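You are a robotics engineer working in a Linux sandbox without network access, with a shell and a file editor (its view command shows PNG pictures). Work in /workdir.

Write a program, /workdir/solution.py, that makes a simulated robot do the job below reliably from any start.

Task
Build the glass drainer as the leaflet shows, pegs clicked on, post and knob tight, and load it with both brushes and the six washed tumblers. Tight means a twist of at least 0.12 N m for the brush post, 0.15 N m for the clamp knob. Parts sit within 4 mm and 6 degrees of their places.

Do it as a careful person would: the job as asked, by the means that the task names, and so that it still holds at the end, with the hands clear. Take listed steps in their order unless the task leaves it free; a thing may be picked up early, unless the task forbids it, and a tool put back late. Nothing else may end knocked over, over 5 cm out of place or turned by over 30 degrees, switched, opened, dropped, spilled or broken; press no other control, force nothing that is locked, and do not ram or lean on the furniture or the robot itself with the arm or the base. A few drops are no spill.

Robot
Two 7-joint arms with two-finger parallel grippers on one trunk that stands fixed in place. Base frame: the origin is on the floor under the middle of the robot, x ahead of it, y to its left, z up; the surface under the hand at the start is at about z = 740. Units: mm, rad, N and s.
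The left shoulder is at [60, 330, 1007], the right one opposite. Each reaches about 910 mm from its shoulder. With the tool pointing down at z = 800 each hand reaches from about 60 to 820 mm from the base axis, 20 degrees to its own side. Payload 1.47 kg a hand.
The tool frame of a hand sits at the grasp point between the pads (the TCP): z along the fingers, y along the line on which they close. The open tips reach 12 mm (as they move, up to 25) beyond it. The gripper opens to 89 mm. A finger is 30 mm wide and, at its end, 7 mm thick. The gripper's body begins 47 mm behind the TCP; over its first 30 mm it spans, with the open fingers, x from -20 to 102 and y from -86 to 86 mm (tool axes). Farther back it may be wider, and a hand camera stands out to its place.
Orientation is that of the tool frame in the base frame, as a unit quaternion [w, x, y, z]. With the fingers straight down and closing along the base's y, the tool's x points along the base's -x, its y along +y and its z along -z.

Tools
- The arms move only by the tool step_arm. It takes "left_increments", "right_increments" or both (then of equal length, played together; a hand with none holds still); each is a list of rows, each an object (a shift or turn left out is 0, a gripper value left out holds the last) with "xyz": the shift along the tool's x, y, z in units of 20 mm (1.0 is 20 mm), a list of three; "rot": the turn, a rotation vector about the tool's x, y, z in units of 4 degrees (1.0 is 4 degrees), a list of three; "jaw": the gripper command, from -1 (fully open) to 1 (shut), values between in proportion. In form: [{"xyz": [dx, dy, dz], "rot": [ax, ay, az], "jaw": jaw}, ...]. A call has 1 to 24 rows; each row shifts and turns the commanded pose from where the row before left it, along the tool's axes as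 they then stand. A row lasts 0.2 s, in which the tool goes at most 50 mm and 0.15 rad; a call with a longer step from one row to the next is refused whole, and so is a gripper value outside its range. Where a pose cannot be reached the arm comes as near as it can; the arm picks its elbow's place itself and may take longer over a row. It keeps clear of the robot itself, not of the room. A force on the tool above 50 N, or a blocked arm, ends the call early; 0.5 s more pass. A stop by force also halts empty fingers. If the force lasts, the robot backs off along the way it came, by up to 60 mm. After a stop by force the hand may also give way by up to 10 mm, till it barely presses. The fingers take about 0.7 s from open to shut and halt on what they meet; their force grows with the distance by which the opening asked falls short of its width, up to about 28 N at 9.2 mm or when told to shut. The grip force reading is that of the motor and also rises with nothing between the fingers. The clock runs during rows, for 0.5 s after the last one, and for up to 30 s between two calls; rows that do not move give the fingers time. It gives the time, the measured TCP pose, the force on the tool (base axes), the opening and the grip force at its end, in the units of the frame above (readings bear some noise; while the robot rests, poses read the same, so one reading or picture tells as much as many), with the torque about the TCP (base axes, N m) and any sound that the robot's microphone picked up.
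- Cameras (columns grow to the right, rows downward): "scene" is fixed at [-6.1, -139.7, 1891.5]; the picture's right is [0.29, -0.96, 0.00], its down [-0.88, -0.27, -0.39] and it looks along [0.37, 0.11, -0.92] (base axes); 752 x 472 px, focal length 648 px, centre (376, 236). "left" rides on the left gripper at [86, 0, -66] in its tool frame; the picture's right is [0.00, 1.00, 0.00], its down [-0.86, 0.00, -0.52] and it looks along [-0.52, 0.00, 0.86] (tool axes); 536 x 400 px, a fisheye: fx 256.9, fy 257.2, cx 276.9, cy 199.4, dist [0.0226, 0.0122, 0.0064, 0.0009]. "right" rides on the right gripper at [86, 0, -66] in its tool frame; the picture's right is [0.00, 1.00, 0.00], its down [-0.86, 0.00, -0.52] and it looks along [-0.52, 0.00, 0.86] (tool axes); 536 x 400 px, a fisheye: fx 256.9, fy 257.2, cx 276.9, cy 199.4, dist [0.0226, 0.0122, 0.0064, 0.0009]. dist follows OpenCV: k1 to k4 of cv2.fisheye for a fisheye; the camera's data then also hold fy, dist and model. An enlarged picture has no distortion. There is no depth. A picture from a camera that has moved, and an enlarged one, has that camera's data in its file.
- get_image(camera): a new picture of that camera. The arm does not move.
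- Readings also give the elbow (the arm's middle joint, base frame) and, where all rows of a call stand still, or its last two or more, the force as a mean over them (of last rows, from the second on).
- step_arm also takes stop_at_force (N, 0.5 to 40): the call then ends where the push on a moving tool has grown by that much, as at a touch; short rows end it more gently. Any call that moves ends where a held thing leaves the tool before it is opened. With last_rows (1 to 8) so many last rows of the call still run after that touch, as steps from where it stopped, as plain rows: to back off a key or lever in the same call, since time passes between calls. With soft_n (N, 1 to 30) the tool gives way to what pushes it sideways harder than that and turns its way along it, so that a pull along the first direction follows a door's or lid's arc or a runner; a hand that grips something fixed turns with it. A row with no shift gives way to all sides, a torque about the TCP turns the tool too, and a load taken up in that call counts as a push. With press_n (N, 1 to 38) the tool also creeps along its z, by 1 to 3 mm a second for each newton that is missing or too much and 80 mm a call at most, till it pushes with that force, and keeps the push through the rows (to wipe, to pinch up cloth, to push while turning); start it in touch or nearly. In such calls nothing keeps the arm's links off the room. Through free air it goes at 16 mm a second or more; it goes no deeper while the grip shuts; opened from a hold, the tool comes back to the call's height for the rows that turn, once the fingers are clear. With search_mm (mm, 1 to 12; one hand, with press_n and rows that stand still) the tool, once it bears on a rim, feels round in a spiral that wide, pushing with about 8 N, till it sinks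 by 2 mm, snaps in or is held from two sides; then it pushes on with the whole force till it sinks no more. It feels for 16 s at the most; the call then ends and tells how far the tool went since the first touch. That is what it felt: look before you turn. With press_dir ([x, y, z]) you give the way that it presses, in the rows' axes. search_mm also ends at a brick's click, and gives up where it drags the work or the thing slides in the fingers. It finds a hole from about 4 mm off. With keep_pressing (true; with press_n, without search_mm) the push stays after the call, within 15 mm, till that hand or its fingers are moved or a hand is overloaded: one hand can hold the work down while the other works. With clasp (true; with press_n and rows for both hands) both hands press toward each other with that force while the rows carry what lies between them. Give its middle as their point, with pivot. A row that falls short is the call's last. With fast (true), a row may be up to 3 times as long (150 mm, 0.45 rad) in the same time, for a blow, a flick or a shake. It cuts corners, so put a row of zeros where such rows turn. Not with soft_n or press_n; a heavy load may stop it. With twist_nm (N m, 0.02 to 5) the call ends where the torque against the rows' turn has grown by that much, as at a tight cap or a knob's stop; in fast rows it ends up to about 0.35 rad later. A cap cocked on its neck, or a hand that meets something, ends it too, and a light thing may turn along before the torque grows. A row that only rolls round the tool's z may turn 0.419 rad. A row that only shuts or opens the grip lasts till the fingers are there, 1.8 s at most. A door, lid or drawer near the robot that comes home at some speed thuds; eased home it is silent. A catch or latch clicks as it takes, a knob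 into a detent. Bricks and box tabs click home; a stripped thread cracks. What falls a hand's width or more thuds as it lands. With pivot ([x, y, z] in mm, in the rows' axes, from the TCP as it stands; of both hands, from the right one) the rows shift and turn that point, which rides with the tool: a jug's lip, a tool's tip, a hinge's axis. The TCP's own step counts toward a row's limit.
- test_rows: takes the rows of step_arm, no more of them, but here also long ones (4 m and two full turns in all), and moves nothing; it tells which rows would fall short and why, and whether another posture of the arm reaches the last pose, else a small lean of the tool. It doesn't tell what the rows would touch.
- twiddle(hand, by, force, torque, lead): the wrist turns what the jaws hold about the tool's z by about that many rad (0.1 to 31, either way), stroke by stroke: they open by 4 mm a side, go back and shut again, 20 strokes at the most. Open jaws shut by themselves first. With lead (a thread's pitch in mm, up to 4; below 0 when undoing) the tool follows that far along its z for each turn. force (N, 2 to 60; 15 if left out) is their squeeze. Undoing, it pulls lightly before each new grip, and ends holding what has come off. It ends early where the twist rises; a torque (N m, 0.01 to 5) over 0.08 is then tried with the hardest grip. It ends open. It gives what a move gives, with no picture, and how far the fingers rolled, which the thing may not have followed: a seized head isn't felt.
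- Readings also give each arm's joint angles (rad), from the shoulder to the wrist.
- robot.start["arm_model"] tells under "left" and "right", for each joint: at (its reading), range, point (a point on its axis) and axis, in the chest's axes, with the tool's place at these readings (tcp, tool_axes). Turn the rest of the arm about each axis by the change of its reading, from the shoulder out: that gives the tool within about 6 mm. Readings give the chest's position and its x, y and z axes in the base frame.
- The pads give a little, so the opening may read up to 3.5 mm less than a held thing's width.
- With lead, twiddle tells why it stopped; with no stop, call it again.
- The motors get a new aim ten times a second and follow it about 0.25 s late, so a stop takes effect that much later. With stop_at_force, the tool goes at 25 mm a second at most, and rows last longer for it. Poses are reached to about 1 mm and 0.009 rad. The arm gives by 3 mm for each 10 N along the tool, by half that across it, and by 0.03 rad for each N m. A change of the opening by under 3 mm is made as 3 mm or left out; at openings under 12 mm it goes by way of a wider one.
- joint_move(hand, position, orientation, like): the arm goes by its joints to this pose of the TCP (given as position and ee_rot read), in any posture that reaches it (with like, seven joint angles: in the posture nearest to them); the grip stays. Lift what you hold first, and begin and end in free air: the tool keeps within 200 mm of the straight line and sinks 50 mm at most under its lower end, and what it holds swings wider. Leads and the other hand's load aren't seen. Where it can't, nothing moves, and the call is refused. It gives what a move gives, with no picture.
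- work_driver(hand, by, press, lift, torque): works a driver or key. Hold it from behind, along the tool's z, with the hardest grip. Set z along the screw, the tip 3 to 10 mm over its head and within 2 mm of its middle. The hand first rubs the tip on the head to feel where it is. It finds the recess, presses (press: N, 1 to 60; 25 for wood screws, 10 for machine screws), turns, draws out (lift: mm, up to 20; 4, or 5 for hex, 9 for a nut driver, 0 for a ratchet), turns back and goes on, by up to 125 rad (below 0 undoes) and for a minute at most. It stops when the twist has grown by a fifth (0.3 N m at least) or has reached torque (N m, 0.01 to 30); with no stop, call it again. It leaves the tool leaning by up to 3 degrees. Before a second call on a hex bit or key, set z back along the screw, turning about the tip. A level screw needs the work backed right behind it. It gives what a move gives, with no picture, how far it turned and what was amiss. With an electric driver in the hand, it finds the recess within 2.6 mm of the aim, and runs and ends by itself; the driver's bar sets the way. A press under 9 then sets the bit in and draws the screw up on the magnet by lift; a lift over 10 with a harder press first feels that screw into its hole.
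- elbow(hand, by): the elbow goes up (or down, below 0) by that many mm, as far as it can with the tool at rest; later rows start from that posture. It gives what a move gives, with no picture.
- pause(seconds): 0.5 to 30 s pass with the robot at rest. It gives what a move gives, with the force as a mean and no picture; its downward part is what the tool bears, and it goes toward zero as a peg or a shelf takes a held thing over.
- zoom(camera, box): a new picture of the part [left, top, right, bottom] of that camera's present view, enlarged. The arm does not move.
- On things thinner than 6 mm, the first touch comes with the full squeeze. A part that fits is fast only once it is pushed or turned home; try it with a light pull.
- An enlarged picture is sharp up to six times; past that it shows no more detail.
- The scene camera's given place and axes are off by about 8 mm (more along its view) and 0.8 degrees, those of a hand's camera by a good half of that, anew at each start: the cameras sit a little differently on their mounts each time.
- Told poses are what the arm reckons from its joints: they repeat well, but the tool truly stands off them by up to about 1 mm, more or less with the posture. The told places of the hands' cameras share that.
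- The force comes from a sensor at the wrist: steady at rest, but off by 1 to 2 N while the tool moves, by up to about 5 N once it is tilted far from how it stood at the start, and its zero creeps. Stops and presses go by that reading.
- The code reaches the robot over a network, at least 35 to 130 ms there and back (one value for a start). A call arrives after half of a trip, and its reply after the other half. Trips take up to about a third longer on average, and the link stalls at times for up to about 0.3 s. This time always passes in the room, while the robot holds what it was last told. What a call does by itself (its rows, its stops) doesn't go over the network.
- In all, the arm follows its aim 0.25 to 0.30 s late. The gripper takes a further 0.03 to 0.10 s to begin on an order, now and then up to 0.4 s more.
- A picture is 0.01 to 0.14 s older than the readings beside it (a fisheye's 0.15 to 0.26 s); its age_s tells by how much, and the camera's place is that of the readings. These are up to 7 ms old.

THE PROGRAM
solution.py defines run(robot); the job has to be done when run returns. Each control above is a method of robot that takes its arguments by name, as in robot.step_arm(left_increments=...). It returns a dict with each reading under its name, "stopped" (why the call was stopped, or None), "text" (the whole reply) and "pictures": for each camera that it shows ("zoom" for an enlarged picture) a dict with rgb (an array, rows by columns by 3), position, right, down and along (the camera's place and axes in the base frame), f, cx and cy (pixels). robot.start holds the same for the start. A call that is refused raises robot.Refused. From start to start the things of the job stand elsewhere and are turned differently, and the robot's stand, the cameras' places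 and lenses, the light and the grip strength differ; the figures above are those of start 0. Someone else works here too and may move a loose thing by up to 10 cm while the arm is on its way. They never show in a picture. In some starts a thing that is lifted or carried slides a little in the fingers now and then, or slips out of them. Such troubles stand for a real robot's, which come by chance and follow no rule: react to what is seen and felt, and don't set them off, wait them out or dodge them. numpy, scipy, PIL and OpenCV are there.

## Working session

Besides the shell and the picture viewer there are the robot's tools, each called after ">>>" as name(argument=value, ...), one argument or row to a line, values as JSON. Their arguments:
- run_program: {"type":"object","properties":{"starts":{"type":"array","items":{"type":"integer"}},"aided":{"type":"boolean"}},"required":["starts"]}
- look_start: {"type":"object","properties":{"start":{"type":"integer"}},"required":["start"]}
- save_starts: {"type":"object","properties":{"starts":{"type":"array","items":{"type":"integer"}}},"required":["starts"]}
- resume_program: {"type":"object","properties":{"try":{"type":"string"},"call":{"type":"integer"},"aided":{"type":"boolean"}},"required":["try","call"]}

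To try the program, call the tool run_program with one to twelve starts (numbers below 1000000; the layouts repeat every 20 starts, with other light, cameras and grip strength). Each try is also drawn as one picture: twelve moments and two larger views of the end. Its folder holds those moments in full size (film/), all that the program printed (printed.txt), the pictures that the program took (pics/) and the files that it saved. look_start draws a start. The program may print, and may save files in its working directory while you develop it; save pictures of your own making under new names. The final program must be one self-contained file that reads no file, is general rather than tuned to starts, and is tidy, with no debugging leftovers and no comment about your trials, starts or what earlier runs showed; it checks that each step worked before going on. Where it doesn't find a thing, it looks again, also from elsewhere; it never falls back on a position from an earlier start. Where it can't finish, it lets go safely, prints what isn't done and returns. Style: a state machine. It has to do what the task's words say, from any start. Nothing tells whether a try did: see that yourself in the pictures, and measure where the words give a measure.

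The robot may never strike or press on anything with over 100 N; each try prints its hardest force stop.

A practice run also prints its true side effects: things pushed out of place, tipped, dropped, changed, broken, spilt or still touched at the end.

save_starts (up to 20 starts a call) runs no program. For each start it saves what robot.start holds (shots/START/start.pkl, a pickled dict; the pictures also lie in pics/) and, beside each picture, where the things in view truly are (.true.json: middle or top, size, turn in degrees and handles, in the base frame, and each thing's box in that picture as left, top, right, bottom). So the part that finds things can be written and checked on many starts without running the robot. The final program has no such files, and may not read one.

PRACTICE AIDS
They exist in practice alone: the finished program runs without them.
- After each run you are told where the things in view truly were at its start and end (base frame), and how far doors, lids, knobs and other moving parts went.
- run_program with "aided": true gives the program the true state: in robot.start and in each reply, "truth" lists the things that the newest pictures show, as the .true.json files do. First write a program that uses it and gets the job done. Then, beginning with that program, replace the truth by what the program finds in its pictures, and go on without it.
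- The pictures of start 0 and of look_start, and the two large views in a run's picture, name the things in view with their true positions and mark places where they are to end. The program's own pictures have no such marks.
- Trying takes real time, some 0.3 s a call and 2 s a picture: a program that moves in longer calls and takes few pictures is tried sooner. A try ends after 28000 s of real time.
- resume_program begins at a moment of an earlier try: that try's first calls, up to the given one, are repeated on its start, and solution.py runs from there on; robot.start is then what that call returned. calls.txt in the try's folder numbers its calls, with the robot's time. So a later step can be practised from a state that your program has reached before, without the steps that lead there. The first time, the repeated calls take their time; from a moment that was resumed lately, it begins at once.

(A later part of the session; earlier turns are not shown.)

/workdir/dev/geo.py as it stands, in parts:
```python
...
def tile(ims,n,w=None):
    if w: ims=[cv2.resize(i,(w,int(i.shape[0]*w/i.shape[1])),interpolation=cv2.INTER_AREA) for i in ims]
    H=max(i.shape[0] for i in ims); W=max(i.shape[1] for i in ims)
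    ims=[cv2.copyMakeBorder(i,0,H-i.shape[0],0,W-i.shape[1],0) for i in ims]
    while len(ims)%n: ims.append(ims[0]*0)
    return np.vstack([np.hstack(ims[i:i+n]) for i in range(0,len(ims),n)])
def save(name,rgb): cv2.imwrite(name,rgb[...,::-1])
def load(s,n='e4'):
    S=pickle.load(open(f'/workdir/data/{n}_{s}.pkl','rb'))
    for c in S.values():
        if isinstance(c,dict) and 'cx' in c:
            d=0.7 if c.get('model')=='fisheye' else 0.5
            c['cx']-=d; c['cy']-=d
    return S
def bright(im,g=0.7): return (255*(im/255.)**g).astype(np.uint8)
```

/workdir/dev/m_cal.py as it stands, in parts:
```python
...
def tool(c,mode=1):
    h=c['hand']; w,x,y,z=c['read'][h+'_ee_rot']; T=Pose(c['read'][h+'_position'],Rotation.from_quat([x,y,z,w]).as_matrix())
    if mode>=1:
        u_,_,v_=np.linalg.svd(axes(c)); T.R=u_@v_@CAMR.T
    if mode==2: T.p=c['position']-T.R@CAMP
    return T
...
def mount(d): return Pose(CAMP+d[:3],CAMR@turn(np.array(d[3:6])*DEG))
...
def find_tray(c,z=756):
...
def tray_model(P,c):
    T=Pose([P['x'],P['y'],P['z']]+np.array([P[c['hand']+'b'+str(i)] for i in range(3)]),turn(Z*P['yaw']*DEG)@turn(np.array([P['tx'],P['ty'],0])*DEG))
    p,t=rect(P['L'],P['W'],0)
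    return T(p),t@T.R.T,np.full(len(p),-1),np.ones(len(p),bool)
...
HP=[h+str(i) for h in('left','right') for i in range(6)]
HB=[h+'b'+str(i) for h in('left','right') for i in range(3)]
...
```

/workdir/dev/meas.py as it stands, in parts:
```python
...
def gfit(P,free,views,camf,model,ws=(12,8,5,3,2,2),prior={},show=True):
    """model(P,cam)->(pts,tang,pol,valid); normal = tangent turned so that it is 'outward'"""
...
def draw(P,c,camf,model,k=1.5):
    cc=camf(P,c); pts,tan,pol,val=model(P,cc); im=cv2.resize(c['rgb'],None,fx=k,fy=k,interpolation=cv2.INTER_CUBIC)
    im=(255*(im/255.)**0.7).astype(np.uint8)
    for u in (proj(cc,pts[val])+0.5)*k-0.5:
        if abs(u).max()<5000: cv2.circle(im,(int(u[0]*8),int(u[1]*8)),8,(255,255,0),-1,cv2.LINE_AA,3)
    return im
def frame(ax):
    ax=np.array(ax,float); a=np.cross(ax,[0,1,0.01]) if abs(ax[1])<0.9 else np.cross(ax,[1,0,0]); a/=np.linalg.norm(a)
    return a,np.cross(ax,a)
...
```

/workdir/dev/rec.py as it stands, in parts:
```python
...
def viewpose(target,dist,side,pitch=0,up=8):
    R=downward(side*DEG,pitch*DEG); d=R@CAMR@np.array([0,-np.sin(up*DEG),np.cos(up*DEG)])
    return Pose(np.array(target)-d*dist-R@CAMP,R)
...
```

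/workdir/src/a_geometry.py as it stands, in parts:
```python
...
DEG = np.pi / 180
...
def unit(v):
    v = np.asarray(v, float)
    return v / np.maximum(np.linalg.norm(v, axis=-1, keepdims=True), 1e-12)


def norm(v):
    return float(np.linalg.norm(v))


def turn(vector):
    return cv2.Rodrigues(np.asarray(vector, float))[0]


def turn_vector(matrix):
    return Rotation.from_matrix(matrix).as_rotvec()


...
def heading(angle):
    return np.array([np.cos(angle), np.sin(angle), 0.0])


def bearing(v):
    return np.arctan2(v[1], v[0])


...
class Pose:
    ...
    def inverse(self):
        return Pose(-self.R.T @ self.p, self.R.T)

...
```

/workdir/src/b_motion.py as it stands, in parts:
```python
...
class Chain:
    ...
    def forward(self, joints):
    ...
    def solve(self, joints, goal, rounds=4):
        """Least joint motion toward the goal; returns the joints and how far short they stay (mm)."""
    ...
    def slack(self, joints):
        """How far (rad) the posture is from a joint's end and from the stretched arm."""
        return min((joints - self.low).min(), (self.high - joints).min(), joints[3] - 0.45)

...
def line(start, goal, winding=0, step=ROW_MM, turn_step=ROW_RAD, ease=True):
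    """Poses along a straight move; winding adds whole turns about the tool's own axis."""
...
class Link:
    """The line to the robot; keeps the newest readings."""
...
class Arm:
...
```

```bash
cd /workdir && ln -sf $PWD/runs/010_start0/shots.pkl data/e5_0.pkl; ln -sf $PWD/runs/010_start20/shots.pkl data/e5_20.pkl; head -24 runs/010_start0/calls.txt; cd dev; python -c "
from geo import *
S=load(0,'e5')
for k,c in S.items():
    if k[:2]=='tz': print(k,c['read'][c['hand']+'_position'],c['read'][c['hand']+'_joint angles'])
save('../tmp/a.png',tile([bright(S[f'hand{r}_{w}']['rgb'],0.6) for r in (0,90) for w in (89,40,12)],3))
save('../tmp/b.png',tile([bright(S[f'fg{w}_{h}']['rgb'],0.6) for h in ('left','right') for w in (89,60,30,10)],4,500))
"
```

```text
1 1.8 s step_arm
2 5.4 s joint_move
3 8.7 s joint_move
4 11.9 s step_arm
5 13.2 s pause
6 13.3 s zoom
7 18.9 s step_arm
8 20.1 s pause
9 20.2 s zoom
10 24.7 s step_arm
11 26.0 s pause
12 26.1 s zoom
13 28.0 s step_arm
14 29.3 s pause
15 29.3 s zoom
16 31.5 s step_arm
17 32.7 s pause
18 32.8 s zoom
19 36.1 s step_arm
20 37.4 s pause
21 37.5 s zoom
22 43.1 s step_arm
23 46.1 s step_arm
24 47.4 s pause
tz0_left [423.9, -17.4, 1173.6] [-0.44, -0.353, 1.1, 1.707, 0.047, 1.253, 0.682]
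tz1_left [491.3, -17.2, 1113.3] [-1.662, -1.408, 0.792, 1.414, 1.506, 2.136, 3.058]
tz2_left [435.2, -16.3, 966.8] [-1.286, -2.018, 0.85, 2.105, 1.688, 1.95, 0.745]
tz3_left [468.0, -55.0, 928.5] [-1.464, -1.702, 1.044, 1.501, 1.393, 1.958, 1.147]
tz4_left [489.2, 32.5, 956.2] [-1.55, -1.524, 1.101, 1.792, 1.504, 2.033, 1.365]
tz5_left [489.1, 2.2, 1010.5] [-1.747, -1.597, 0.834, 1.492, 1.609, 2.3, 3.058]
tz6_left [489.1, 50.3, 1173.5] [-1.988, -1.3, 0.703, 1.487, 1.953, 2.569, -1.599]
tz7_left [489.0, 208.3, 961.9] [-2.124, -1.543, 1.25, 2.244, 2.093, 2.726, -2.274]
tz8_left [489.4, 56.5, 917.8] [-1.635, -1.73, 1.124, 2.154, 2.019, 2.272, -1.887]
tz9_left [490.0, -68.0, 956.2] [-1.707, -1.634, 0.923, 1.36, 1.703, 2.196, -1.452]
tz10_left [494.0, -12.0, 952.2] [-1.737, -1.642, 0.974, 1.609, 1.787, 2.295, -2.33]
tz0_right [423.0, -17.2, 1173.8] [-0.354, -0.442, 0.934, 1.806, 0.117, 1.234, 0.579]
tz1_right [562.0, -17.2, 1052.0] [-0.11, 0.628, 1.061, 1.22, -0.538, 1.58, 0.85]
tz2_right [417.3, -17.3, 918.0] [-0.473, -0.379, 1.288, 2.47, -0.066, 0.428, 0.916]
tz3_right [468.6, 20.4, 928.1] [0.136, 0.473, 0.859, 1.703, -0.688, 1.347, 2.25]
tz4_right [490.0, -66.5, 956.2] [-0.4, 0.159, 0.965, 1.974, -0.066, 1.033, 2.157]
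tz5_right [490.3, -37.8, 1010.7] [1.662, 1.157, -1.871, 1.62, 1.082, 1.817, 3.061]
tz6_right [490.6, -83.4, 1174.2] [2.129, 0.15, -1.925, 1.578, 0.567, 1.529, -1.361]
tz7_right [489.8, -242.2, 963.2] [2.039, -0.124, -2.271, 2.203, 0.942, 1.346, -2.26]
tz8_right [489.8, -90.3, 919.0] [2.423, -0.075, -2.07, 2.236, 0.625, 0.784, -1.656]
tz9_right [489.8, 33.4, 956.5] [3.058, -0.623, -2.051, 1.548, -0.6, 1.395, -0.487]
tz10_right [494.3, -22.3, 952.9] [2.587, -0.792, -1.681, 1.752, -0.635, 1.306, -1.239]
```

View /workdir/tmp/a.png

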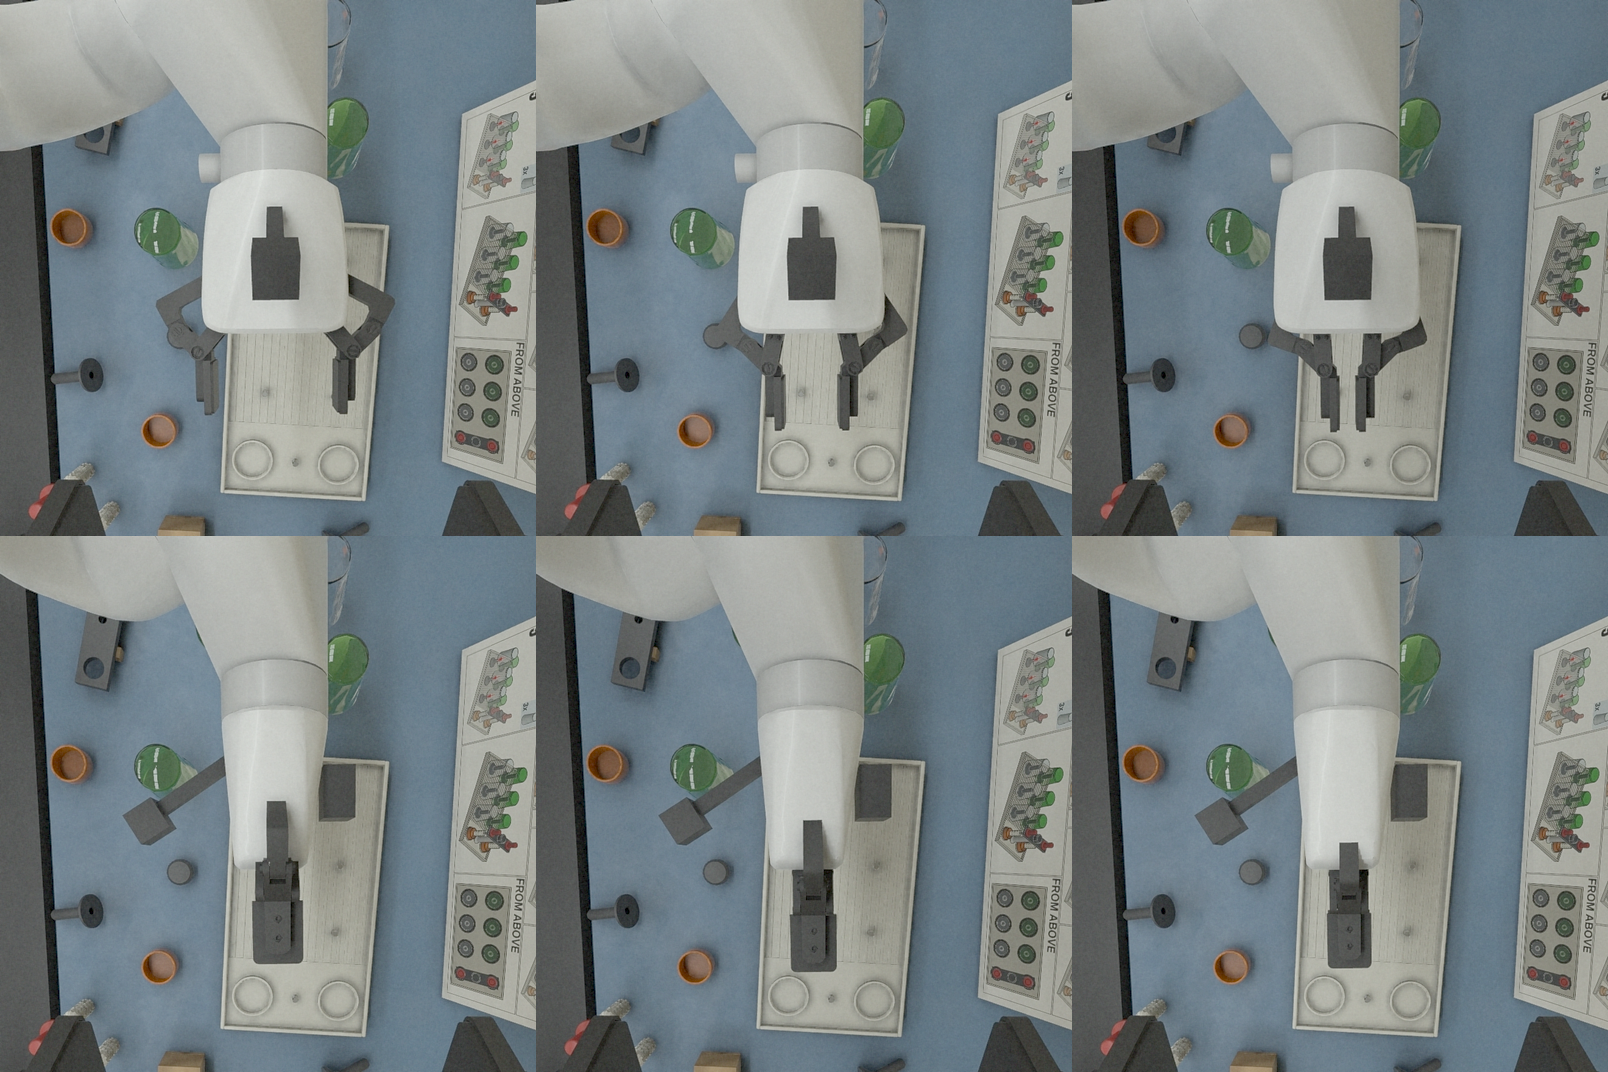

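View /workdir/tmp/b.png

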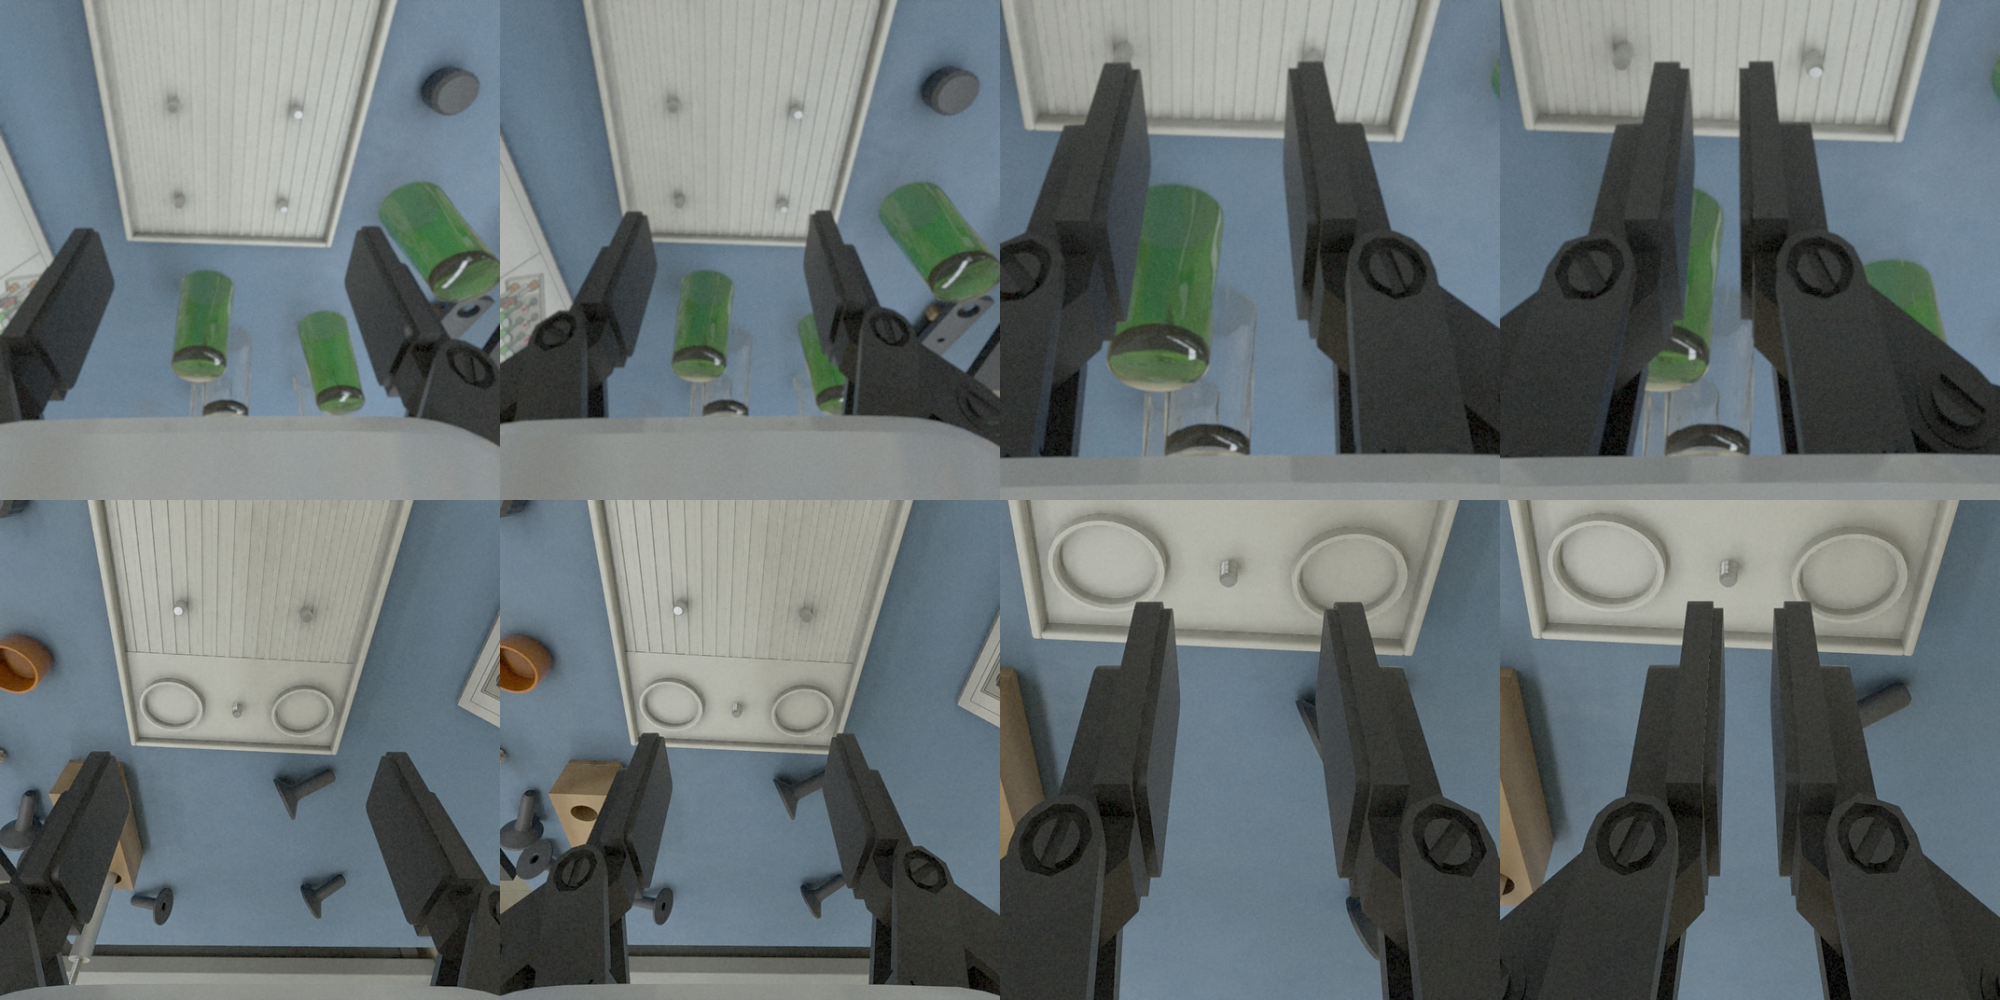

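```bash
cd /workdir/dev && cat > lib.py <<'E'
import glob,pickle,sys,os
for f in sorted(glob.glob('/workdir/src/*.py')): exec(compile(open(f).read(),f,'exec'))
np.set_printoptions(precision=2, suppress=True, linewidth=170)
class FakeRobot:
    class Refused(Exception): pass
    def __init__(s,n): s.start=pickle.load(open(f'/workdir/shots/{n%20}/start.pkl','rb'))
E
cat > t.py <<'E'
from lib import *
exec(open('rec.py').read())
L=Arm(Link(FakeRobot(0)),'left')
T=np.array([490,-17,750.])
a=viewpose(T,520,0,25); b=viewpose(T,400,0,0)
q=np.array([-0.44, -0.353, 1.1, 1.707, 0.047, 1.253, 0.682])
print(L.chain.forward(q)[0].p,a.p, L.chain.low,L.chain.high)
for p in line(a,b):
    q,sh=L.chain.solve(q,p); print(p.p,q,sh,L.chain.slack(q))
print(L.chain.points,L.chain.zero)
E
python t.py
```

```text
[ 423.96  -17.78 1174.42] [ 423.59  -17.   1173.59] [-3.05 -2.02 -3.05 -0.05 -3.05 -1.66 -3.05] [3.05 2.06 3.05 3.16 3.05 3.11 3.05]
[ 437.06  -17.   1161.69] [-0.5  -0.28  1.18  1.69  0.01  1.26  0.7 ] 0.03993473444477093 1.2352778989526076
[ 470.71  -17.   1131.96] [-0.47  0.21  1.4   1.58 -0.44  1.37  0.97] 2.6611950238399413 1.1262731262646473
[ 504.36  -17.   1102.22] [-0.24  0.41  1.24  1.44 -0.54  1.46  0.98] 0.018194789830115153 0.9884057208738211
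[ 538.01  -17.   1072.48] [-0.09  0.59  1.14  1.26 -0.6   1.56  0.95] 0.28575979754190217 0.8081503685530349
[ 554.83  -17.   1057.61] [-0.02  0.68  1.09  1.14 -0.61  1.62  0.92] 0.020850580483793683 0.6886210863555586
[ 561.56  -17.   1051.67] [ 0.01  0.72  1.08  1.08 -0.62  1.64  0.91] 0.0016432504365774094 0.6337196220758672
[[  60.17  329.89 1007.  ]
 [  60.17  329.89 1007.  ]
 [  12.18  389.8  1289.8 ]
 [  57.97  367.39 1302.3 ]
 [ 365.34  201.83 1264.8 ]
 [ 365.34  201.83 1264.8 ]
 [ 431.63  164.61 1167.8 ]] [ 0.9  -0.27 -0.43  2.14 -0.12  1.24 -2.62]
```

```bash
cd /workdir/dev && cat > m_fing.py <<'E'
from m_cal import *
import m_cal
def tipz(w): return 12.1+np.sqrt(55**2-(w/2-9)**2)-42.04
def seg(a,b,n):
    a=np.array(a,float); b=np.array(b,float); return a+np.outer((np.arange(n)+.5)/n,b-a),np.tile(unit(b-a),(n,1))
def fing_model(P,c):
    w=c['read'][c['hand']+'_width']+P['dw']; z=tipz(w); h=w/2
    A,T,a,e,B,zb,TB=[P[k] for k in('A','T','a','e','B','zb','TB')]
    # (y>0 finger), ordered so that the finger lies on one side
    sg=[seg([B,TB,-zb-16],[B,TB,-zb-2],5),seg([A,T,-10],[A,T,-4],4),seg([A-P['c'],T-0.8,0],[A-P['c'],2.8,0],4),seg([10,0,-e],[-10,0,-e],8),seg([-a,0,-6],[-a,0,-32],10)]
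    p=np.vstack([s[0] for s in sg])+[0,h,z]; t=np.vstack([s[1] for s in sg])
    m=np.array([1,-1,1]); p=np.vstack([p,p*m]); t=np.vstack([t,-t*m])
    return c['T'](p),t@c['T'].R.T,np.full(len(p),1),np.ones(len(p),bool)
def both(P,c):
    f=fing_model(P,c)
    if c.get('notray'): return f
    return tuple(np.concatenate(x) for x in zip(tray_model(P,c),f))
FP=dict(A=16,T=7,a=15,e=1.5,B=9,zb=9,TB=12,c=0,dw=0)
if __name__=='__main__':
  for s in (0,20):
    S=load(s,'e5')
    for k,c in S.items(): c['T']=tool(c,1); c['notray']=k[:2]!='tz'
    V=[c for k,c in S.items() if k[:2]=='tz']; F=[c for k,c in S.items() if k[:2]=='fg']
    P=dict(x=489,y=-17.6,yaw=87,z=757,tx=0,ty=0,L=342,W=185,**FP); P.update({k:0 for k in HP+HB})
    pr={k:(0,5 if int(k[-1])<3 else 0.7) for k in HP}
    fr=['x','y','z','yaw']+HP
    P=gfit(P,fr,V,camf,tray_model,(20,14,10,6,4),pr,show=False)
    pr.update({k:(0,1) for k in HB}); fr+=['L','W','tx','ty']+HB
    P=gfit(P,fr,V,camf,tray_model,(4,3,3),pr)
    print(np.array([P[k] for k in fr])); print(np.array([P['_sd'][k] for k in fr]))
    save('../tmp/a.png',tile([draw(P,c,camf,fing_model,1) for c in F],4))
    fp=['A','T','a','e','B','zb','TB','c','dw']
    pr2=dict(pr); pr2.update({k:(FP[k],1) for k in fp}); pr2['a']=(15,0.01); pr2['T']=(7,1)
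    P=gfit(P,fr+fp,V+F,camf,both,(10,8,6,4,3,3),pr2)
    print(np.array([P[k] for k in fr])); print({k:(round(P[k],2),float(P['_sd'][k])) for k in fp})
    save('../tmp/b.png',tile([draw(P,c,camf,fing_model,1) for c in F],4))
    pickle.dump(P,open(f'cal5_{s}.pkl','wb'))
E
time python m_fing.py
```

```text
4 n 1681 med 0.264
3 n 1810 med 0.263
3 n 1842 med 0.273
[487.54 -16.38 759.37  86.83  -0.25   5.81  -5.03  -0.03   0.16   0.51   5.38  -1.26   3.97  -0.39  -0.15  -0.25 339.4  183.81  -0.16  -0.25  -1.39   1.13   0.8    1.39
  -1.13  -0.8 ]
[2.34 2.34 2.34 0.07 0.31 0.33 0.36 0.04 0.05 0.07 0.25 0.25 0.38 0.04 0.04 0.07 0.35 0.22 0.08 0.04 2.34 2.34 2.34 2.34 2.34 2.34]
10 n 3719 med 0.287
8 n 3827 med 0.259
6 n 3745 med 0.259
4 n 3604 med 0.234
3 n 3385 med 0.209
3 n 3397 med 0.204
[487.75 -16.39 758.73  86.79   0.43   5.02  -2.6   -0.18   0.25   0.43   5.29  -1.45   4.61  -0.42  -0.14  -0.13 338.8  183.48  -0.13  -0.25  -1.23   1.1    0.22   1.23
  -1.1   -0.22]
{'A': (np.float64(15.37), 0.13), 'T': (np.float64(6.99), 0.06), 'a': (np.float64(15.0), 0.03), 'e': (np.float64(0.07), 0.24), 'B': (np.float64(7.21), 0.13), 'zb': (np.float64(9.0), 3.31), 'TB': (np.float64(14.02), 0.06), 'c': (np.float64(0.99), 0.25), 'dw': (np.float64(0.13), 0.05)}
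4 n 2011 med 0.144
3 n 1982 med 0.125
3 n 1978 med 0.122
[487.84 -17.6  758.33  86.71  -0.82  -0.19   5.05  -0.09   0.39  -0.04  -0.5    0.53  -2.19   0.11   0.14   0.09 340.23 184.08  -0.1    0.08  -0.11   0.07   0.34   0.11
  -0.07  -0.34]
[2.34 2.34 2.34 0.05 0.24 0.23 0.32 0.04 0.04 0.05 0.24 0.23 0.34 0.04 0.04 0.06 0.3  0.18 0.07 0.04 2.34 2.34 2.34 2.34 2.34 2.34]
10 n 3781 med 0.17
8 n 3844 med 0.163
6 n 3816 med 0.158
4 n 3731 med 0.145
3 n 3607 med 0.132
3 n 3646 med 0.136
[487.92 -17.69 758.21  86.77  -1.89  -0.34   6.03   0.02   0.42  -0.08  -1.27   0.61  -1.54   0.17   0.14   0.01 339.11 183.49  -0.05   0.06  -0.08   0.05   0.14   0.08
  -0.05  -0.14]
{'A': (np.float64(15.53), 0.12), 'T': (np.float64(6.9), 0.06), 'a': (np.float64(14.98), 0.03), 'e': (np.float64(1.1), 0.25), 'B': (np.float64(7.39), 0.12), 'zb': (np.float64(9.0), 3.31), 'TB': (np.float64(13.9), 0.06), 'c': (np.float64(2.09), 0.24), 'dw': (np.float64(0.02), 0.05)}
real	0m14.808s
user	0m16.326s
sys	0m0.511s
```

View /workdir/tmp/b.png

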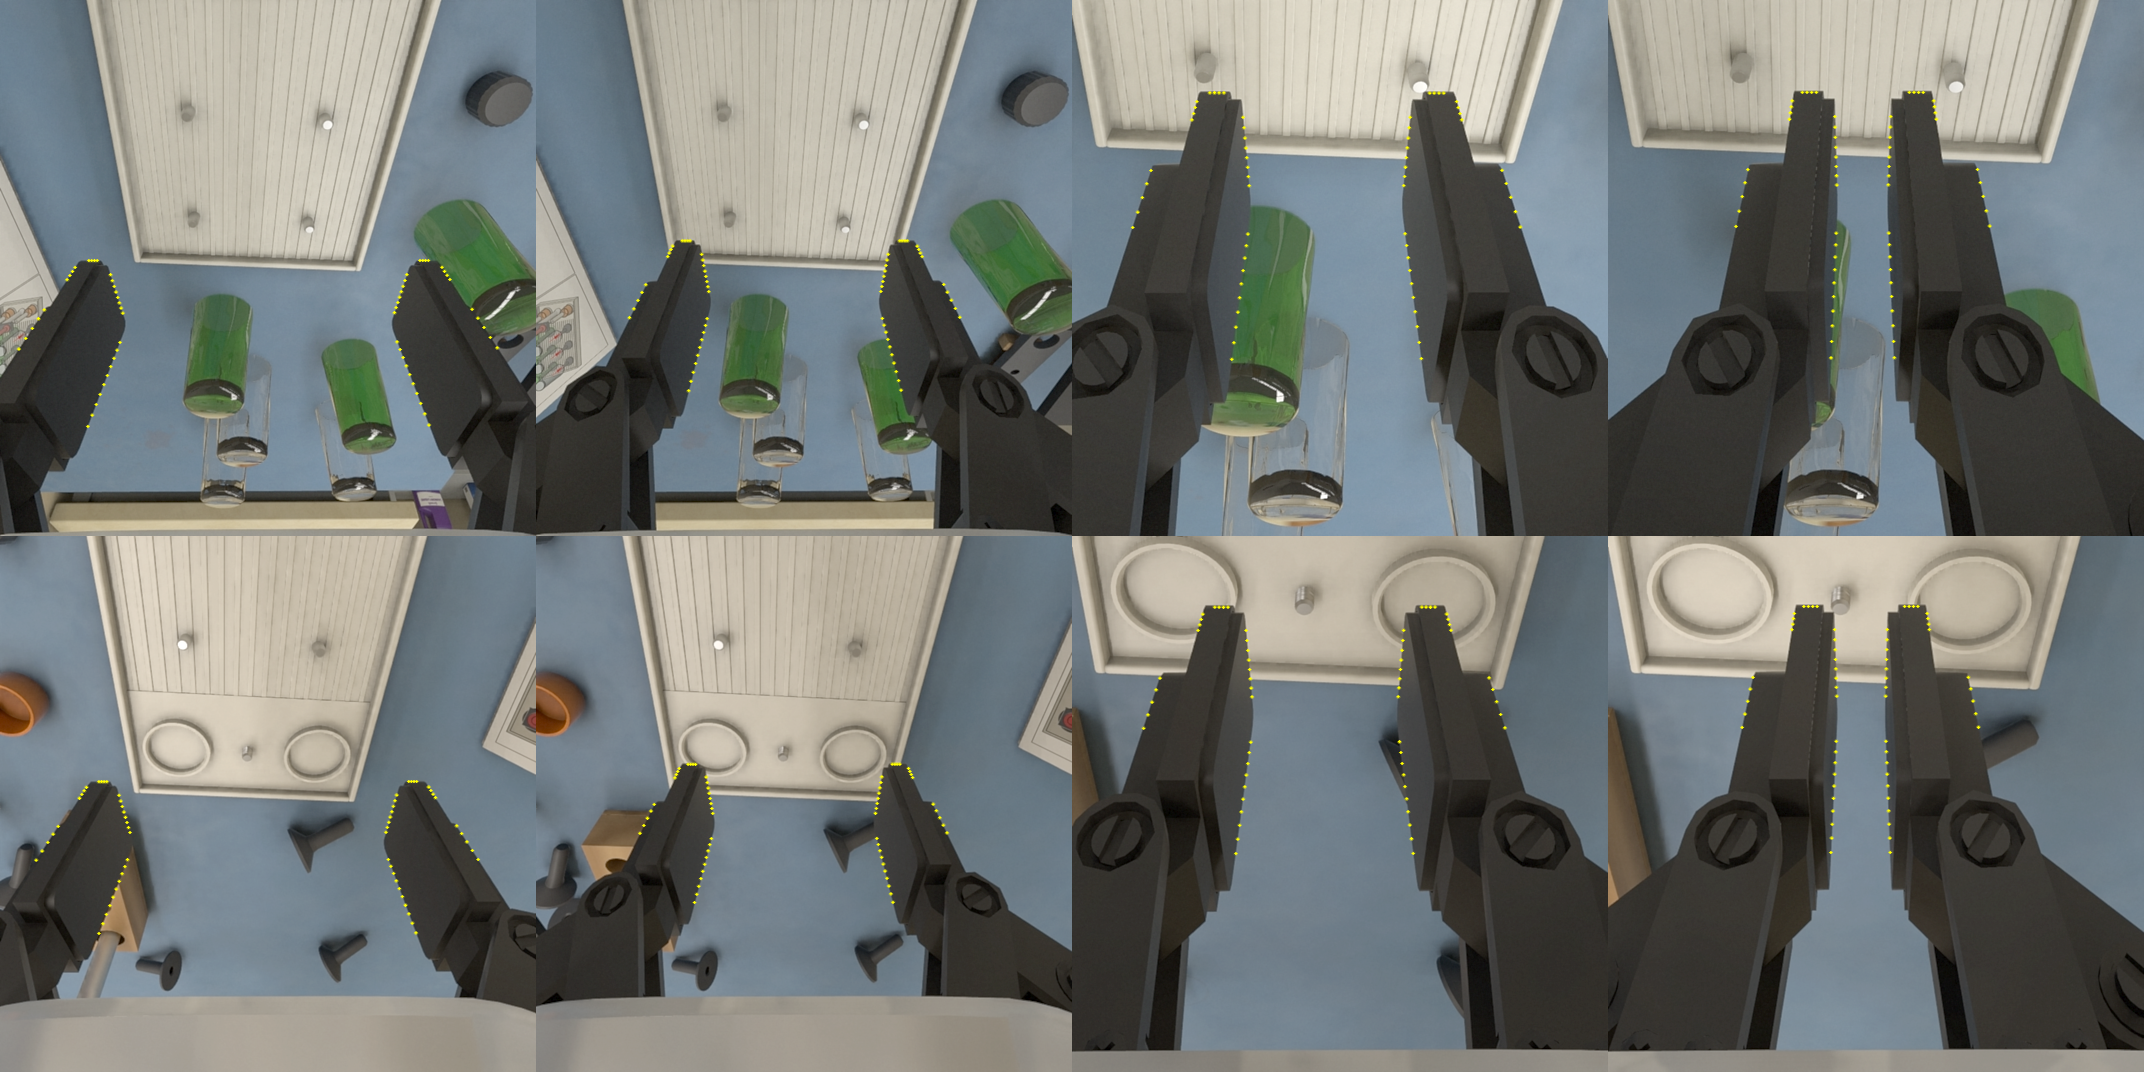

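```bash
cd /workdir && cat > src/c_vision.py <<'E'


# --------------------------------------------------------------------------- pictures and outline fitting

DARK = -np.ones(3) / 3
BRIGHT = -DARK


def tip_reach(opening):
    """How far the finger tips stand beyond the TCP; they move on links of 55 mm."""
    return np.sqrt(55.0 ** 2 - (opening / 2 - 9) ** 2) - 29.9


def camera_pose(data):
    u, _, v = np.linalg.svd(np.array([data["right"], data["down"], data["along"]], float).T)
    return Pose(data["position"], u @ v)


class Eye:
    """A hand camera: where it is told to sit on the hand, and where it has been found to sit."""

    def __init__(self, data, tool):
        self.told = self.mount = tool.inverse() @ camera_pose(data)

    def corrected(self, x):
        return Pose(self.told.p + x[:3], self.told.R @ turn(x[3:6] * DEG))


class Picture:
    def __init__(self, data, eye, position, opening):
        self.rgb = cv2.GaussianBlur(np.asarray(data["rgb"], np.float32), (0, 0), 0.9)
        self.size = np.array(self.rgb.shape[1::-1])
        self.focal = np.array([data["f"], data.get("fy", data["f"])])
        self.centre = np.array([data["cx"], data["cy"]]) - 0.5
        self.bend = np.r_[1, data["dist"]][::-1] if data.get("model") == "fisheye" else None
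        self.eye, self.opening = eye, opening
        self.tool = Pose(position, camera_pose(data).R @ eye.told.R.T)

    @property
    def camera(self):
        return self.tool @ self.eye.mount

    def project(self, q):
        """Pixels of points in the camera's frame."""
        if self.bend is None:
            return self.centre + self.focal * q[..., :2] / np.maximum(q[..., 2:], 1e-3)
        angle = np.arctan2(np.linalg.norm(q[..., :2], axis=-1, keepdims=True), q[..., 2:])
        return self.centre + self.focal * unit(q[..., :2]) * angle * np.polyval(self.bend, angle ** 2)

    def pixels(self, points):
        return self.project(self.camera.inverse()(points))

    def rays(self, pixels):
        q = (np.asarray(pixels, float) - self.centre) / self.focal
        if self.bend is not None:
            angle = bent = np.linalg.norm(q, axis=-1, keepdims=True)
            for _ in range(6):
                angle = bent / np.polyval(self.bend, angle ** 2)
            q = unit(q) * np.tan(np.minimum(angle, 1.55))
        return unit(np.concatenate([q, np.ones_like(q[..., :1])], -1)) @ self.camera.R.T

    def ground(self, pixels, z):
        """Where the pixels' rays meet the level z."""
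        rays, eye = self.rays(pixels), self.camera.p
        return eye + rays * (z - eye[2]) / np.minimum(rays[..., 2:], -1e-3)

    def inside(self, pixels, border=0.0):
        return np.all((pixels >= border) & (pixels <= self.size - 1 - border), axis=-1)

    def edges(self, pixels, normals, reach, tint):
        """Along each normal: offset and strength of the best step from a tinted inside to the outside."""
        steps = np.arange(-reach - 1, reach + 1.01, 0.5)
        colours = sample(self.rgb, pixels[:, None] + normals[:, None] * steps[:, None])
        change, steps = colours[:, :-2] - colours[:, 2:], steps[1:-1]
        strength = np.linalg.norm(change, axis=2) / 2 if tint is None else np.maximum(change @ tint, 0)
        peak = np.zeros_like(strength, bool)
        peak[:, 1:-1] = (strength[:, 1:-1] >= strength[:, :-2]) & (strength[:, 1:-1] > strength[:, 2:])
        best = np.argmax((peak * strength * np.exp(-0.5 * (steps / reach) ** 2))[:, 1:-1], axis=1) + 1
        rows = np.arange(len(best))
        before, at, after = (strength[rows, best + i] for i in (-1, 0, 1))
        offsets = steps[best] + 0.25 * np.clip((before - after) / np.minimum(before - 2 * at + after, -1e-6), -1, 1)
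        return offsets, at * peak[rows, best]


def sample(image, pixels):
    grid = np.clip(pixels, -5, 5000).astype(np.float32).reshape(len(pixels), -1, 2)
    values = cv2.remap(image, grid, None, cv2.INTER_LINEAR, borderMode=cv2.BORDER_REPLICATE)
    return values.reshape(pixels.shape[:-1] + image.shape[2:])


def segments(*parts):
    """Points and tangents on straight edges, each given as start, end and number of points."""
    points = [np.add(a, np.outer((np.arange(n) + 0.5) / n, np.subtract(b, a))) for a, b, n in parts]
    tangents = [np.tile(unit(np.subtract(b, a)), (n, 1)) for a, b, n in parts]
    return np.vstack(points), np.vstack(tangents)


def rectangle(length, width, z, spacing):
    corners = np.array([[1, 1, 0], [-1, 1, 0], [-1, -1, 0], [1, -1, 0]]) * [length / 2, width / 2, 0] + z * Z
    sides = zip(corners, np.roll(corners, -1, axis=0))
    return segments(*[(a + 2 * unit(b - a), b - 2 * unit(b - a), int(norm(b - a) / spacing)) for a, b in sides])


def circle(centre, radius, count=36):
    """Anticlockwise seen from above; a radius below 0 gives the edge of a hole."""
    spokes = np.array([heading(2 * np.pi * (i + 0.5) / count) for i in range(count)])
    return centre + abs(radius) * spokes, np.sign(radius) * np.cross(Z, spokes)


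def joined(*outlines):
    return tuple(np.concatenate(part) for part in zip(*outlines))


def finger_outline(opening):
    points, tangents = segments(((7.4, 13.9, -25), (7.4, 13.9, -11), 5), ((15.6, 6.9, -10), (15.6, 6.9, -4), 4),
                                ((13.6, 6.2, 0), (13.6, 2.8, 0), 5), ((10, 0, -1), (-10, 0, -1), 8),
                                ((-15, 0, -6), (-15, 0, -32), 10))
    points = points + [0, opening / 2, tip_reach(opening)]
    return joined((points, -tangents), (points * [1, -1, 1], tangents * [1, -1, 1]))


class Sight:
    """One thing in one picture.

    place(x) gives the thing's pose in the camera's frame for the unknowns x; outline(eye) gives the points and
    tangents of its edges as seen from eye, in its own frame, with the thing on the left of each tangent.
    """

    def __init__(self, picture, place, outline, tint, hidden=None):
        self.picture, self.place, self.outline, self.tint, self.hidden = picture, place, outline, tint, hidden

    def trace(self, x, border):
        """The outline's points that are in view, with their pixels and outward normals."""
        pose = self.place(x)
        points, tangents = self.outline(pose.inverse().p)
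        pixels = self.picture.project(pose(points))
        along = unit(self.picture.project(pose(points + 0.01 * tangents)) - pixels)
        seen = self.picture.inside(pixels, border) & (pose(points)[:, 2] > 10)
        if self.hidden is not None and len(pixels):
            seen &= sample(self.hidden, pixels) < 0.01
        return points[seen], pixels[seen], np.c_[-along[:, 1], along[:, 0]][seen]

    def match(self, x, reach):
        """Looks for the edges near x; returns their weights and a function for the misses (px) at any x."""
        points, pixels, normals = self.trace(x, reach + 2)
        if not len(points):
            return np.zeros(0), lambda x: np.zeros(0)
        offsets, strength = self.picture.edges(pixels, normals, reach, self.tint)
        found = (pixels * normals).sum(1) + offsets
        weights = np.clip((strength - 1) / 3, 0, 1)
        return weights, lambda x: (self.picture.project(self.place(x)(points)) * normals).sum(1) - found

    def support(self, x, within=1.2):
        """The share of the outline that lies on an edge."""
        weights, misses = self.match(x, 2 * within)
        return float(np.mean((weights > 0.25) & (np.abs(misses(x)) < within))) if len(weights) > 5 else 0.0


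def fit(x, sights, reaches, spread, expected=None):
    """Moves the unknowns x until the outlines lie on edges; spread tells how far each may be from expected."""
    x = np.array(x, float)
    expected = x.copy() if expected is None else np.asarray(expected, float)
    stiffness = (1.5 / np.asarray(spread, float)) ** 2 * np.ones(len(x))
    for reach in reaches:
        weights, functions = zip(*[sight.match(x, reach) for sight in sights])
        weights = np.concatenate(weights)
        misses = [np.concatenate([function(x + step) for function in functions])
                  for step in np.vstack([np.zeros(len(x)), 1e-3 * np.eye(len(x))])]
        J, step = (np.array(misses[1:]) - misses[0]).T / 1e-3, np.zeros(len(x))
        for scale in np.geomspace(reach, max(0.5, reach / 6), 8):
            weighted = J.T * weights / (1 + ((misses[0] + J @ step) / scale) ** 2)
            step = -np.linalg.solve(weighted @ J + np.diag(stiffness), weighted @ misses[0] + stiffness * (x - expected))
        x += step
    return x
E
cat > src/d_calibration.py <<'E'


# --------------------------------------------------------------------------- calibration

def finger_sight(picture, mount):
    outline = finger_outline(picture.opening)
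    return Sight(picture, lambda x: mount(x).inverse(), lambda eye: outline, DARK)


def rough_mount(pictures):
    """The camera's shift on the hand that puts the fingers' outline on the most edges."""
    span = np.arange(-13, 13.1, 1.0)
    shifts = np.stack(np.meshgrid(span, span, span[::2], indexing="ij"), -1).reshape(-1, 3)
    score = np.zeros(len(shifts))
    for picture in pictures:
        told = picture.eye.told
        points, _, normals = finger_sight(picture, lambda x: told).trace(None, 0)
        pixels = picture.project(told.inverse()(points) - shifts[:, None])
        shade = np.log(picture.rgb.mean(2) + 5)
        contrast = sample(shade, pixels + 3 * normals) - sample(shade, pixels - 3 * normals)
        score += np.clip(contrast, -0.6, 0.6).sum(1)
    return told.R @ shifts[np.argmax(score)]


def calibrate(pictures, tray):
    """Finds how one camera sits from its pictures of the fingers and the tray; returns the tray's pose and the fit."""
    eye = pictures[0].eye

    def tray_at(x):
        return Pose(tray.p + x[6:9], turn(x[9] * DEG * Z) @ tray.R)

    fingers = [finger_sight(picture, eye.corrected) for picture in pictures]
    rims = [Sight(picture, lambda x, tool=picture.tool: (tool @ eye.corrected(x)).inverse() @ tray_at(x),
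                  lambda eye: TRAY_RIM, BRIGHT) for picture in pictures]
    spread = [8, 8, 8, 0.7, 0.7, 0.7, 30, 30, 30, 10]
    x = fit(np.r_[rough_mount(pictures), np.zeros(7)], fingers, (5, 3), [8, 8, 8] + [0.02] * 7)
    x = fit(x, rims, (24, 16, 10), [0.01] * 3 + [0.3] * 3 + spread[6:])
    x = fit(x, fingers + rims, (8, 5, 3, 2.5), spread, np.zeros(10))
    eye.mount = eye.corrected(x)
    return tray_at(x), min(np.mean([sight.support(x) for sight in sights]) for sights in (fingers, rims))
E
cat >> dev/lib.py <<'E'
from geo import tile,save,bright
def pics(s,n='e4'):
    S=pickle.load(open(f'/workdir/data/{n}_{s}.pkl','rb')); link=Link(FakeRobot(s)); out={}
    eyes={h:Eye(link.robot.start['pictures'][h],Arm(link,h).pose) for h in('left','right')}
    for k,c in S.items():
        if isinstance(c,dict) and 'hand' in c:
            h=c['hand']; out[k]=Picture(c,eyes[h],c['read'][h+'_position'],c['read'][h+'_width']); out[k].raw=c['rgb']; out[k].hand=h; out[k].read=c['read']
    return out,eyes
def show(sights,x,k=1,g=0.7,im=None):
    if not isinstance(sights,list): sights=[sights]
    p=sights[0].picture
    if im is None: im=bright(cv2.resize(getattr(p,'raw',p.rgb),None,fx=k,fy=k,interpolation=cv2.INTER_CUBIC).clip(0,255),g)
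    for s in sights:
        _,px,n=s.trace(x,0)
        for u,v in zip((px+0.5)*k-0.5,n):
            cv2.line(im,tuple((u*8).astype(int)),tuple(((u+v*3)*8).astype(int)),(255,255,0),1,cv2.LINE_AA,3)
    return im
E
cd dev && cat > t.py <<'E'
from lib import *
import lib,time
from m_cal import find_tray
from geo import load
lib.TRAY_RIM=rectangle(339.6,183.7,18,9)
res={}
for s in range(20):
    P,E=pics(s); b=find_tray(load(s)['tf0_left']); out=[]
    t=time.time()
    for h in('left','right'):
        T0=Pose([b[1],b[2],740],turn(Z*b[3]*DEG))
        T2,q=calibrate([P[f'tz{i}_{h}'] for i in (1,2)],T0); M2=E[h].mount
        T,q=calibrate([P[f'tz{i}_{h}'] for i in range(4)],T0); M=E[h].mount
        d=M.inverse()@M2; pt=M.inverse()([0,0,120])
        out.append((T,q,E[h].told.inverse()@M,d(pt)-pt,T2.p-T.p)); res[s,h]=(T,M)
    (A,qa,Ma,da,ta),(B,qb,Mb,db,tb)=out
    print(s,A.p.round(1),round(bearing(A.R[:,0])/DEG,1),B.p-A.p,round(turn_vector(B.R@A.R.T)[2]/DEG,2),round(qa,2),round(qb,2),Ma.p.round(1),Mb.p.round(1),'2v',round(norm(da),2),round(norm(db),2),round(norm(ta),2),round(norm(tb),2))
pickle.dump({k:(v[0].p,v[0].R,v[1].p,v[1].R) for k,v in res.items()},open('cal4.pkl','wb')); print(time.time()-t)
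E
python t.py
```

```text
0 [489.6 -17.3 744.3] 87.1 [-0.64  0.17 -5.72] -0.67 0.08 0.09 [-8.   8.9 -5.5] [ 8.8 10.3  3.2] 2v 14.98 12.22 15.65 13.69
1 [509.  -62.  740.2] 86.5 [ 0.48 -0.68 -2.62] 0.4 0.03 0.04 [-0.1  6.8  4.7] [-3.9  0.8  3.2] 2v 10.83 7.64 8.84 8.88
2 [480.1  38.7 743. ] 93.3 [  1.93  -1.49 -13.39] -0.4 0.07 0.1 [-6.8  8.1 -6. ] [-6.5 11.  -0.6] 2v 5.86 7.26 6.73 3.02
3 [598.8 -51.3 742.2] 89.5 [ 2.21  2.08 -3.13] 0.68 0.14 0.03 [9.2 4.2 7. ] [0.8 0.4 3.7] 2v 27.24 6.99 27.38 7.65
4 [496.4 -13.8 742.4] 93.2 [-0.09  0.58 -3.23] -1.78 0.1 0.1 [-9.2 -0.1  4.8] [10.7 11.5 -1.9] 2v 6.65 3.56 0.47 3.31
5 [601.2 -61.5 745.1] 97.9 [-2.22 -2.62  1.62] -1.53 0.09 0.13 [-8.7  5.7 -6.1] [ 2.7 -0.6 -3.3] 2v 5.03 5.68 2.58 7.67
6 [454.8 -57.9 740.8] 100.6 [ 0.3  -0.54 -3.92] 1.23 0.13 0.11 [-4.8  2.2  9.9] [-9.4  6.6 -2.7] 2v 18.92 1.43 15.44 2.57
7 [555.7  -4.2 744.4] 89.8 [ -0.84   1.2  -10.89] -0.13 0.05 0.16 [-9.7  6.9  4.2] [-11.7   7.   -0.3] 2v 5.22 10.04 2.48 11.67
8 [598.7  51.2 743. ] 91.0 [ 1.65 -3.78  3.7 ] -2.85 0.1 0.07 [-4.5  0.9  1.2] [ 7.4 13.6  0.1] 2v 10.91 2.99 11.9 2.29
9 [537.   46.4 734.2] 89.8 [-0.89 -2.76  5.27] -0.74 0.13 0.11 [10.3  7.4  6.8] [9.9 8.7 5.8] 2v 15.21 0.54 15.26 0.61
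10 [559.7  27.3 746.7] 86.0 [ 0.87  0.99 -6.92] -0.55 0.08 0.04 [-2.4 -5.  -3.9] [  4.    0.1 -11.5] 2v 14.24 6.85 12.25 1.05
11 [523.4 107.  742.3] 89.5 [  1.5    1.05 -10.1 ] 0.04 0.09 0.13 [-8.5  2.6 -5.1] [-13.1  13.3   8.2] 2v 4.29 19.18 4.69 17.76
12 [446.8 -57.9 737.4] 91.7 [-0.04  0.9   1.54] -0.12 0.11 0.06 [11.8 10.8 -8.3] [5.3 5.6 3.3] 2v 4.02 5.72 2.45 6.02
13 [570.1 -56.5 744. ] 95.7 [ 2.73  1.74 -6.11] 1.07 0.1 0.05 [ 7.7  6.  -2.6] [ 8.5  4.9 -1. ] 2v 12.84 5.38 13.11 1.52
14 [413.4  52.2 740.9] 83.6 [0.08 0.3  0.98] -0.1 0.11 0.07 [-3.3  6.6 -3.1] [-1.1  1.3 10.4] 2v 9.8 17.73 14.97 19.04
15 [647.7  15.4 743.9] 89.0 [-1.71 -0.58 -1.87] 0.53 0.09 0.11 [-2.   1.   2.4] [-10.8  10.    7.9] 2v 4.49 17.87 4.66 16.96
16 [499.5 -51.2 738.5] 90.1 [-1.2   0.85  2.02] -0.91 0.15 0.09 [9.5 7.9 8.4] [-8.6  4.3  8.1] 2v 1.18 1.24 0.39 1.35
17 [455.7 -44.6 741.7] 92.5 [-3.25  3.12 -2.53] -1.91 0.12 0.06 [-11.7   5.8   8.6] [ 6.2  6.7 -0.3] 2v 8.8 8.52 9.17 9.05
18 [492.   97.4 741.9] 106.8 [-0.08  0.36  9.42] 0.2 0.08 0.12 [-0.4 -0.4  6.7] [ 3.  -2.2 -4.9] 2v 14.47 16.81 13.54 17.77
19 [600.1  99.8 740.6] 89.9 [ 1.2  -1.78 -6.47] -0.6 0.09 0.11 [-7.1  1.6  2.6] [-8.9 -1.6  0.8] 2v 9.88 21.64 11.98 22.1
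1.2727124691009521
```

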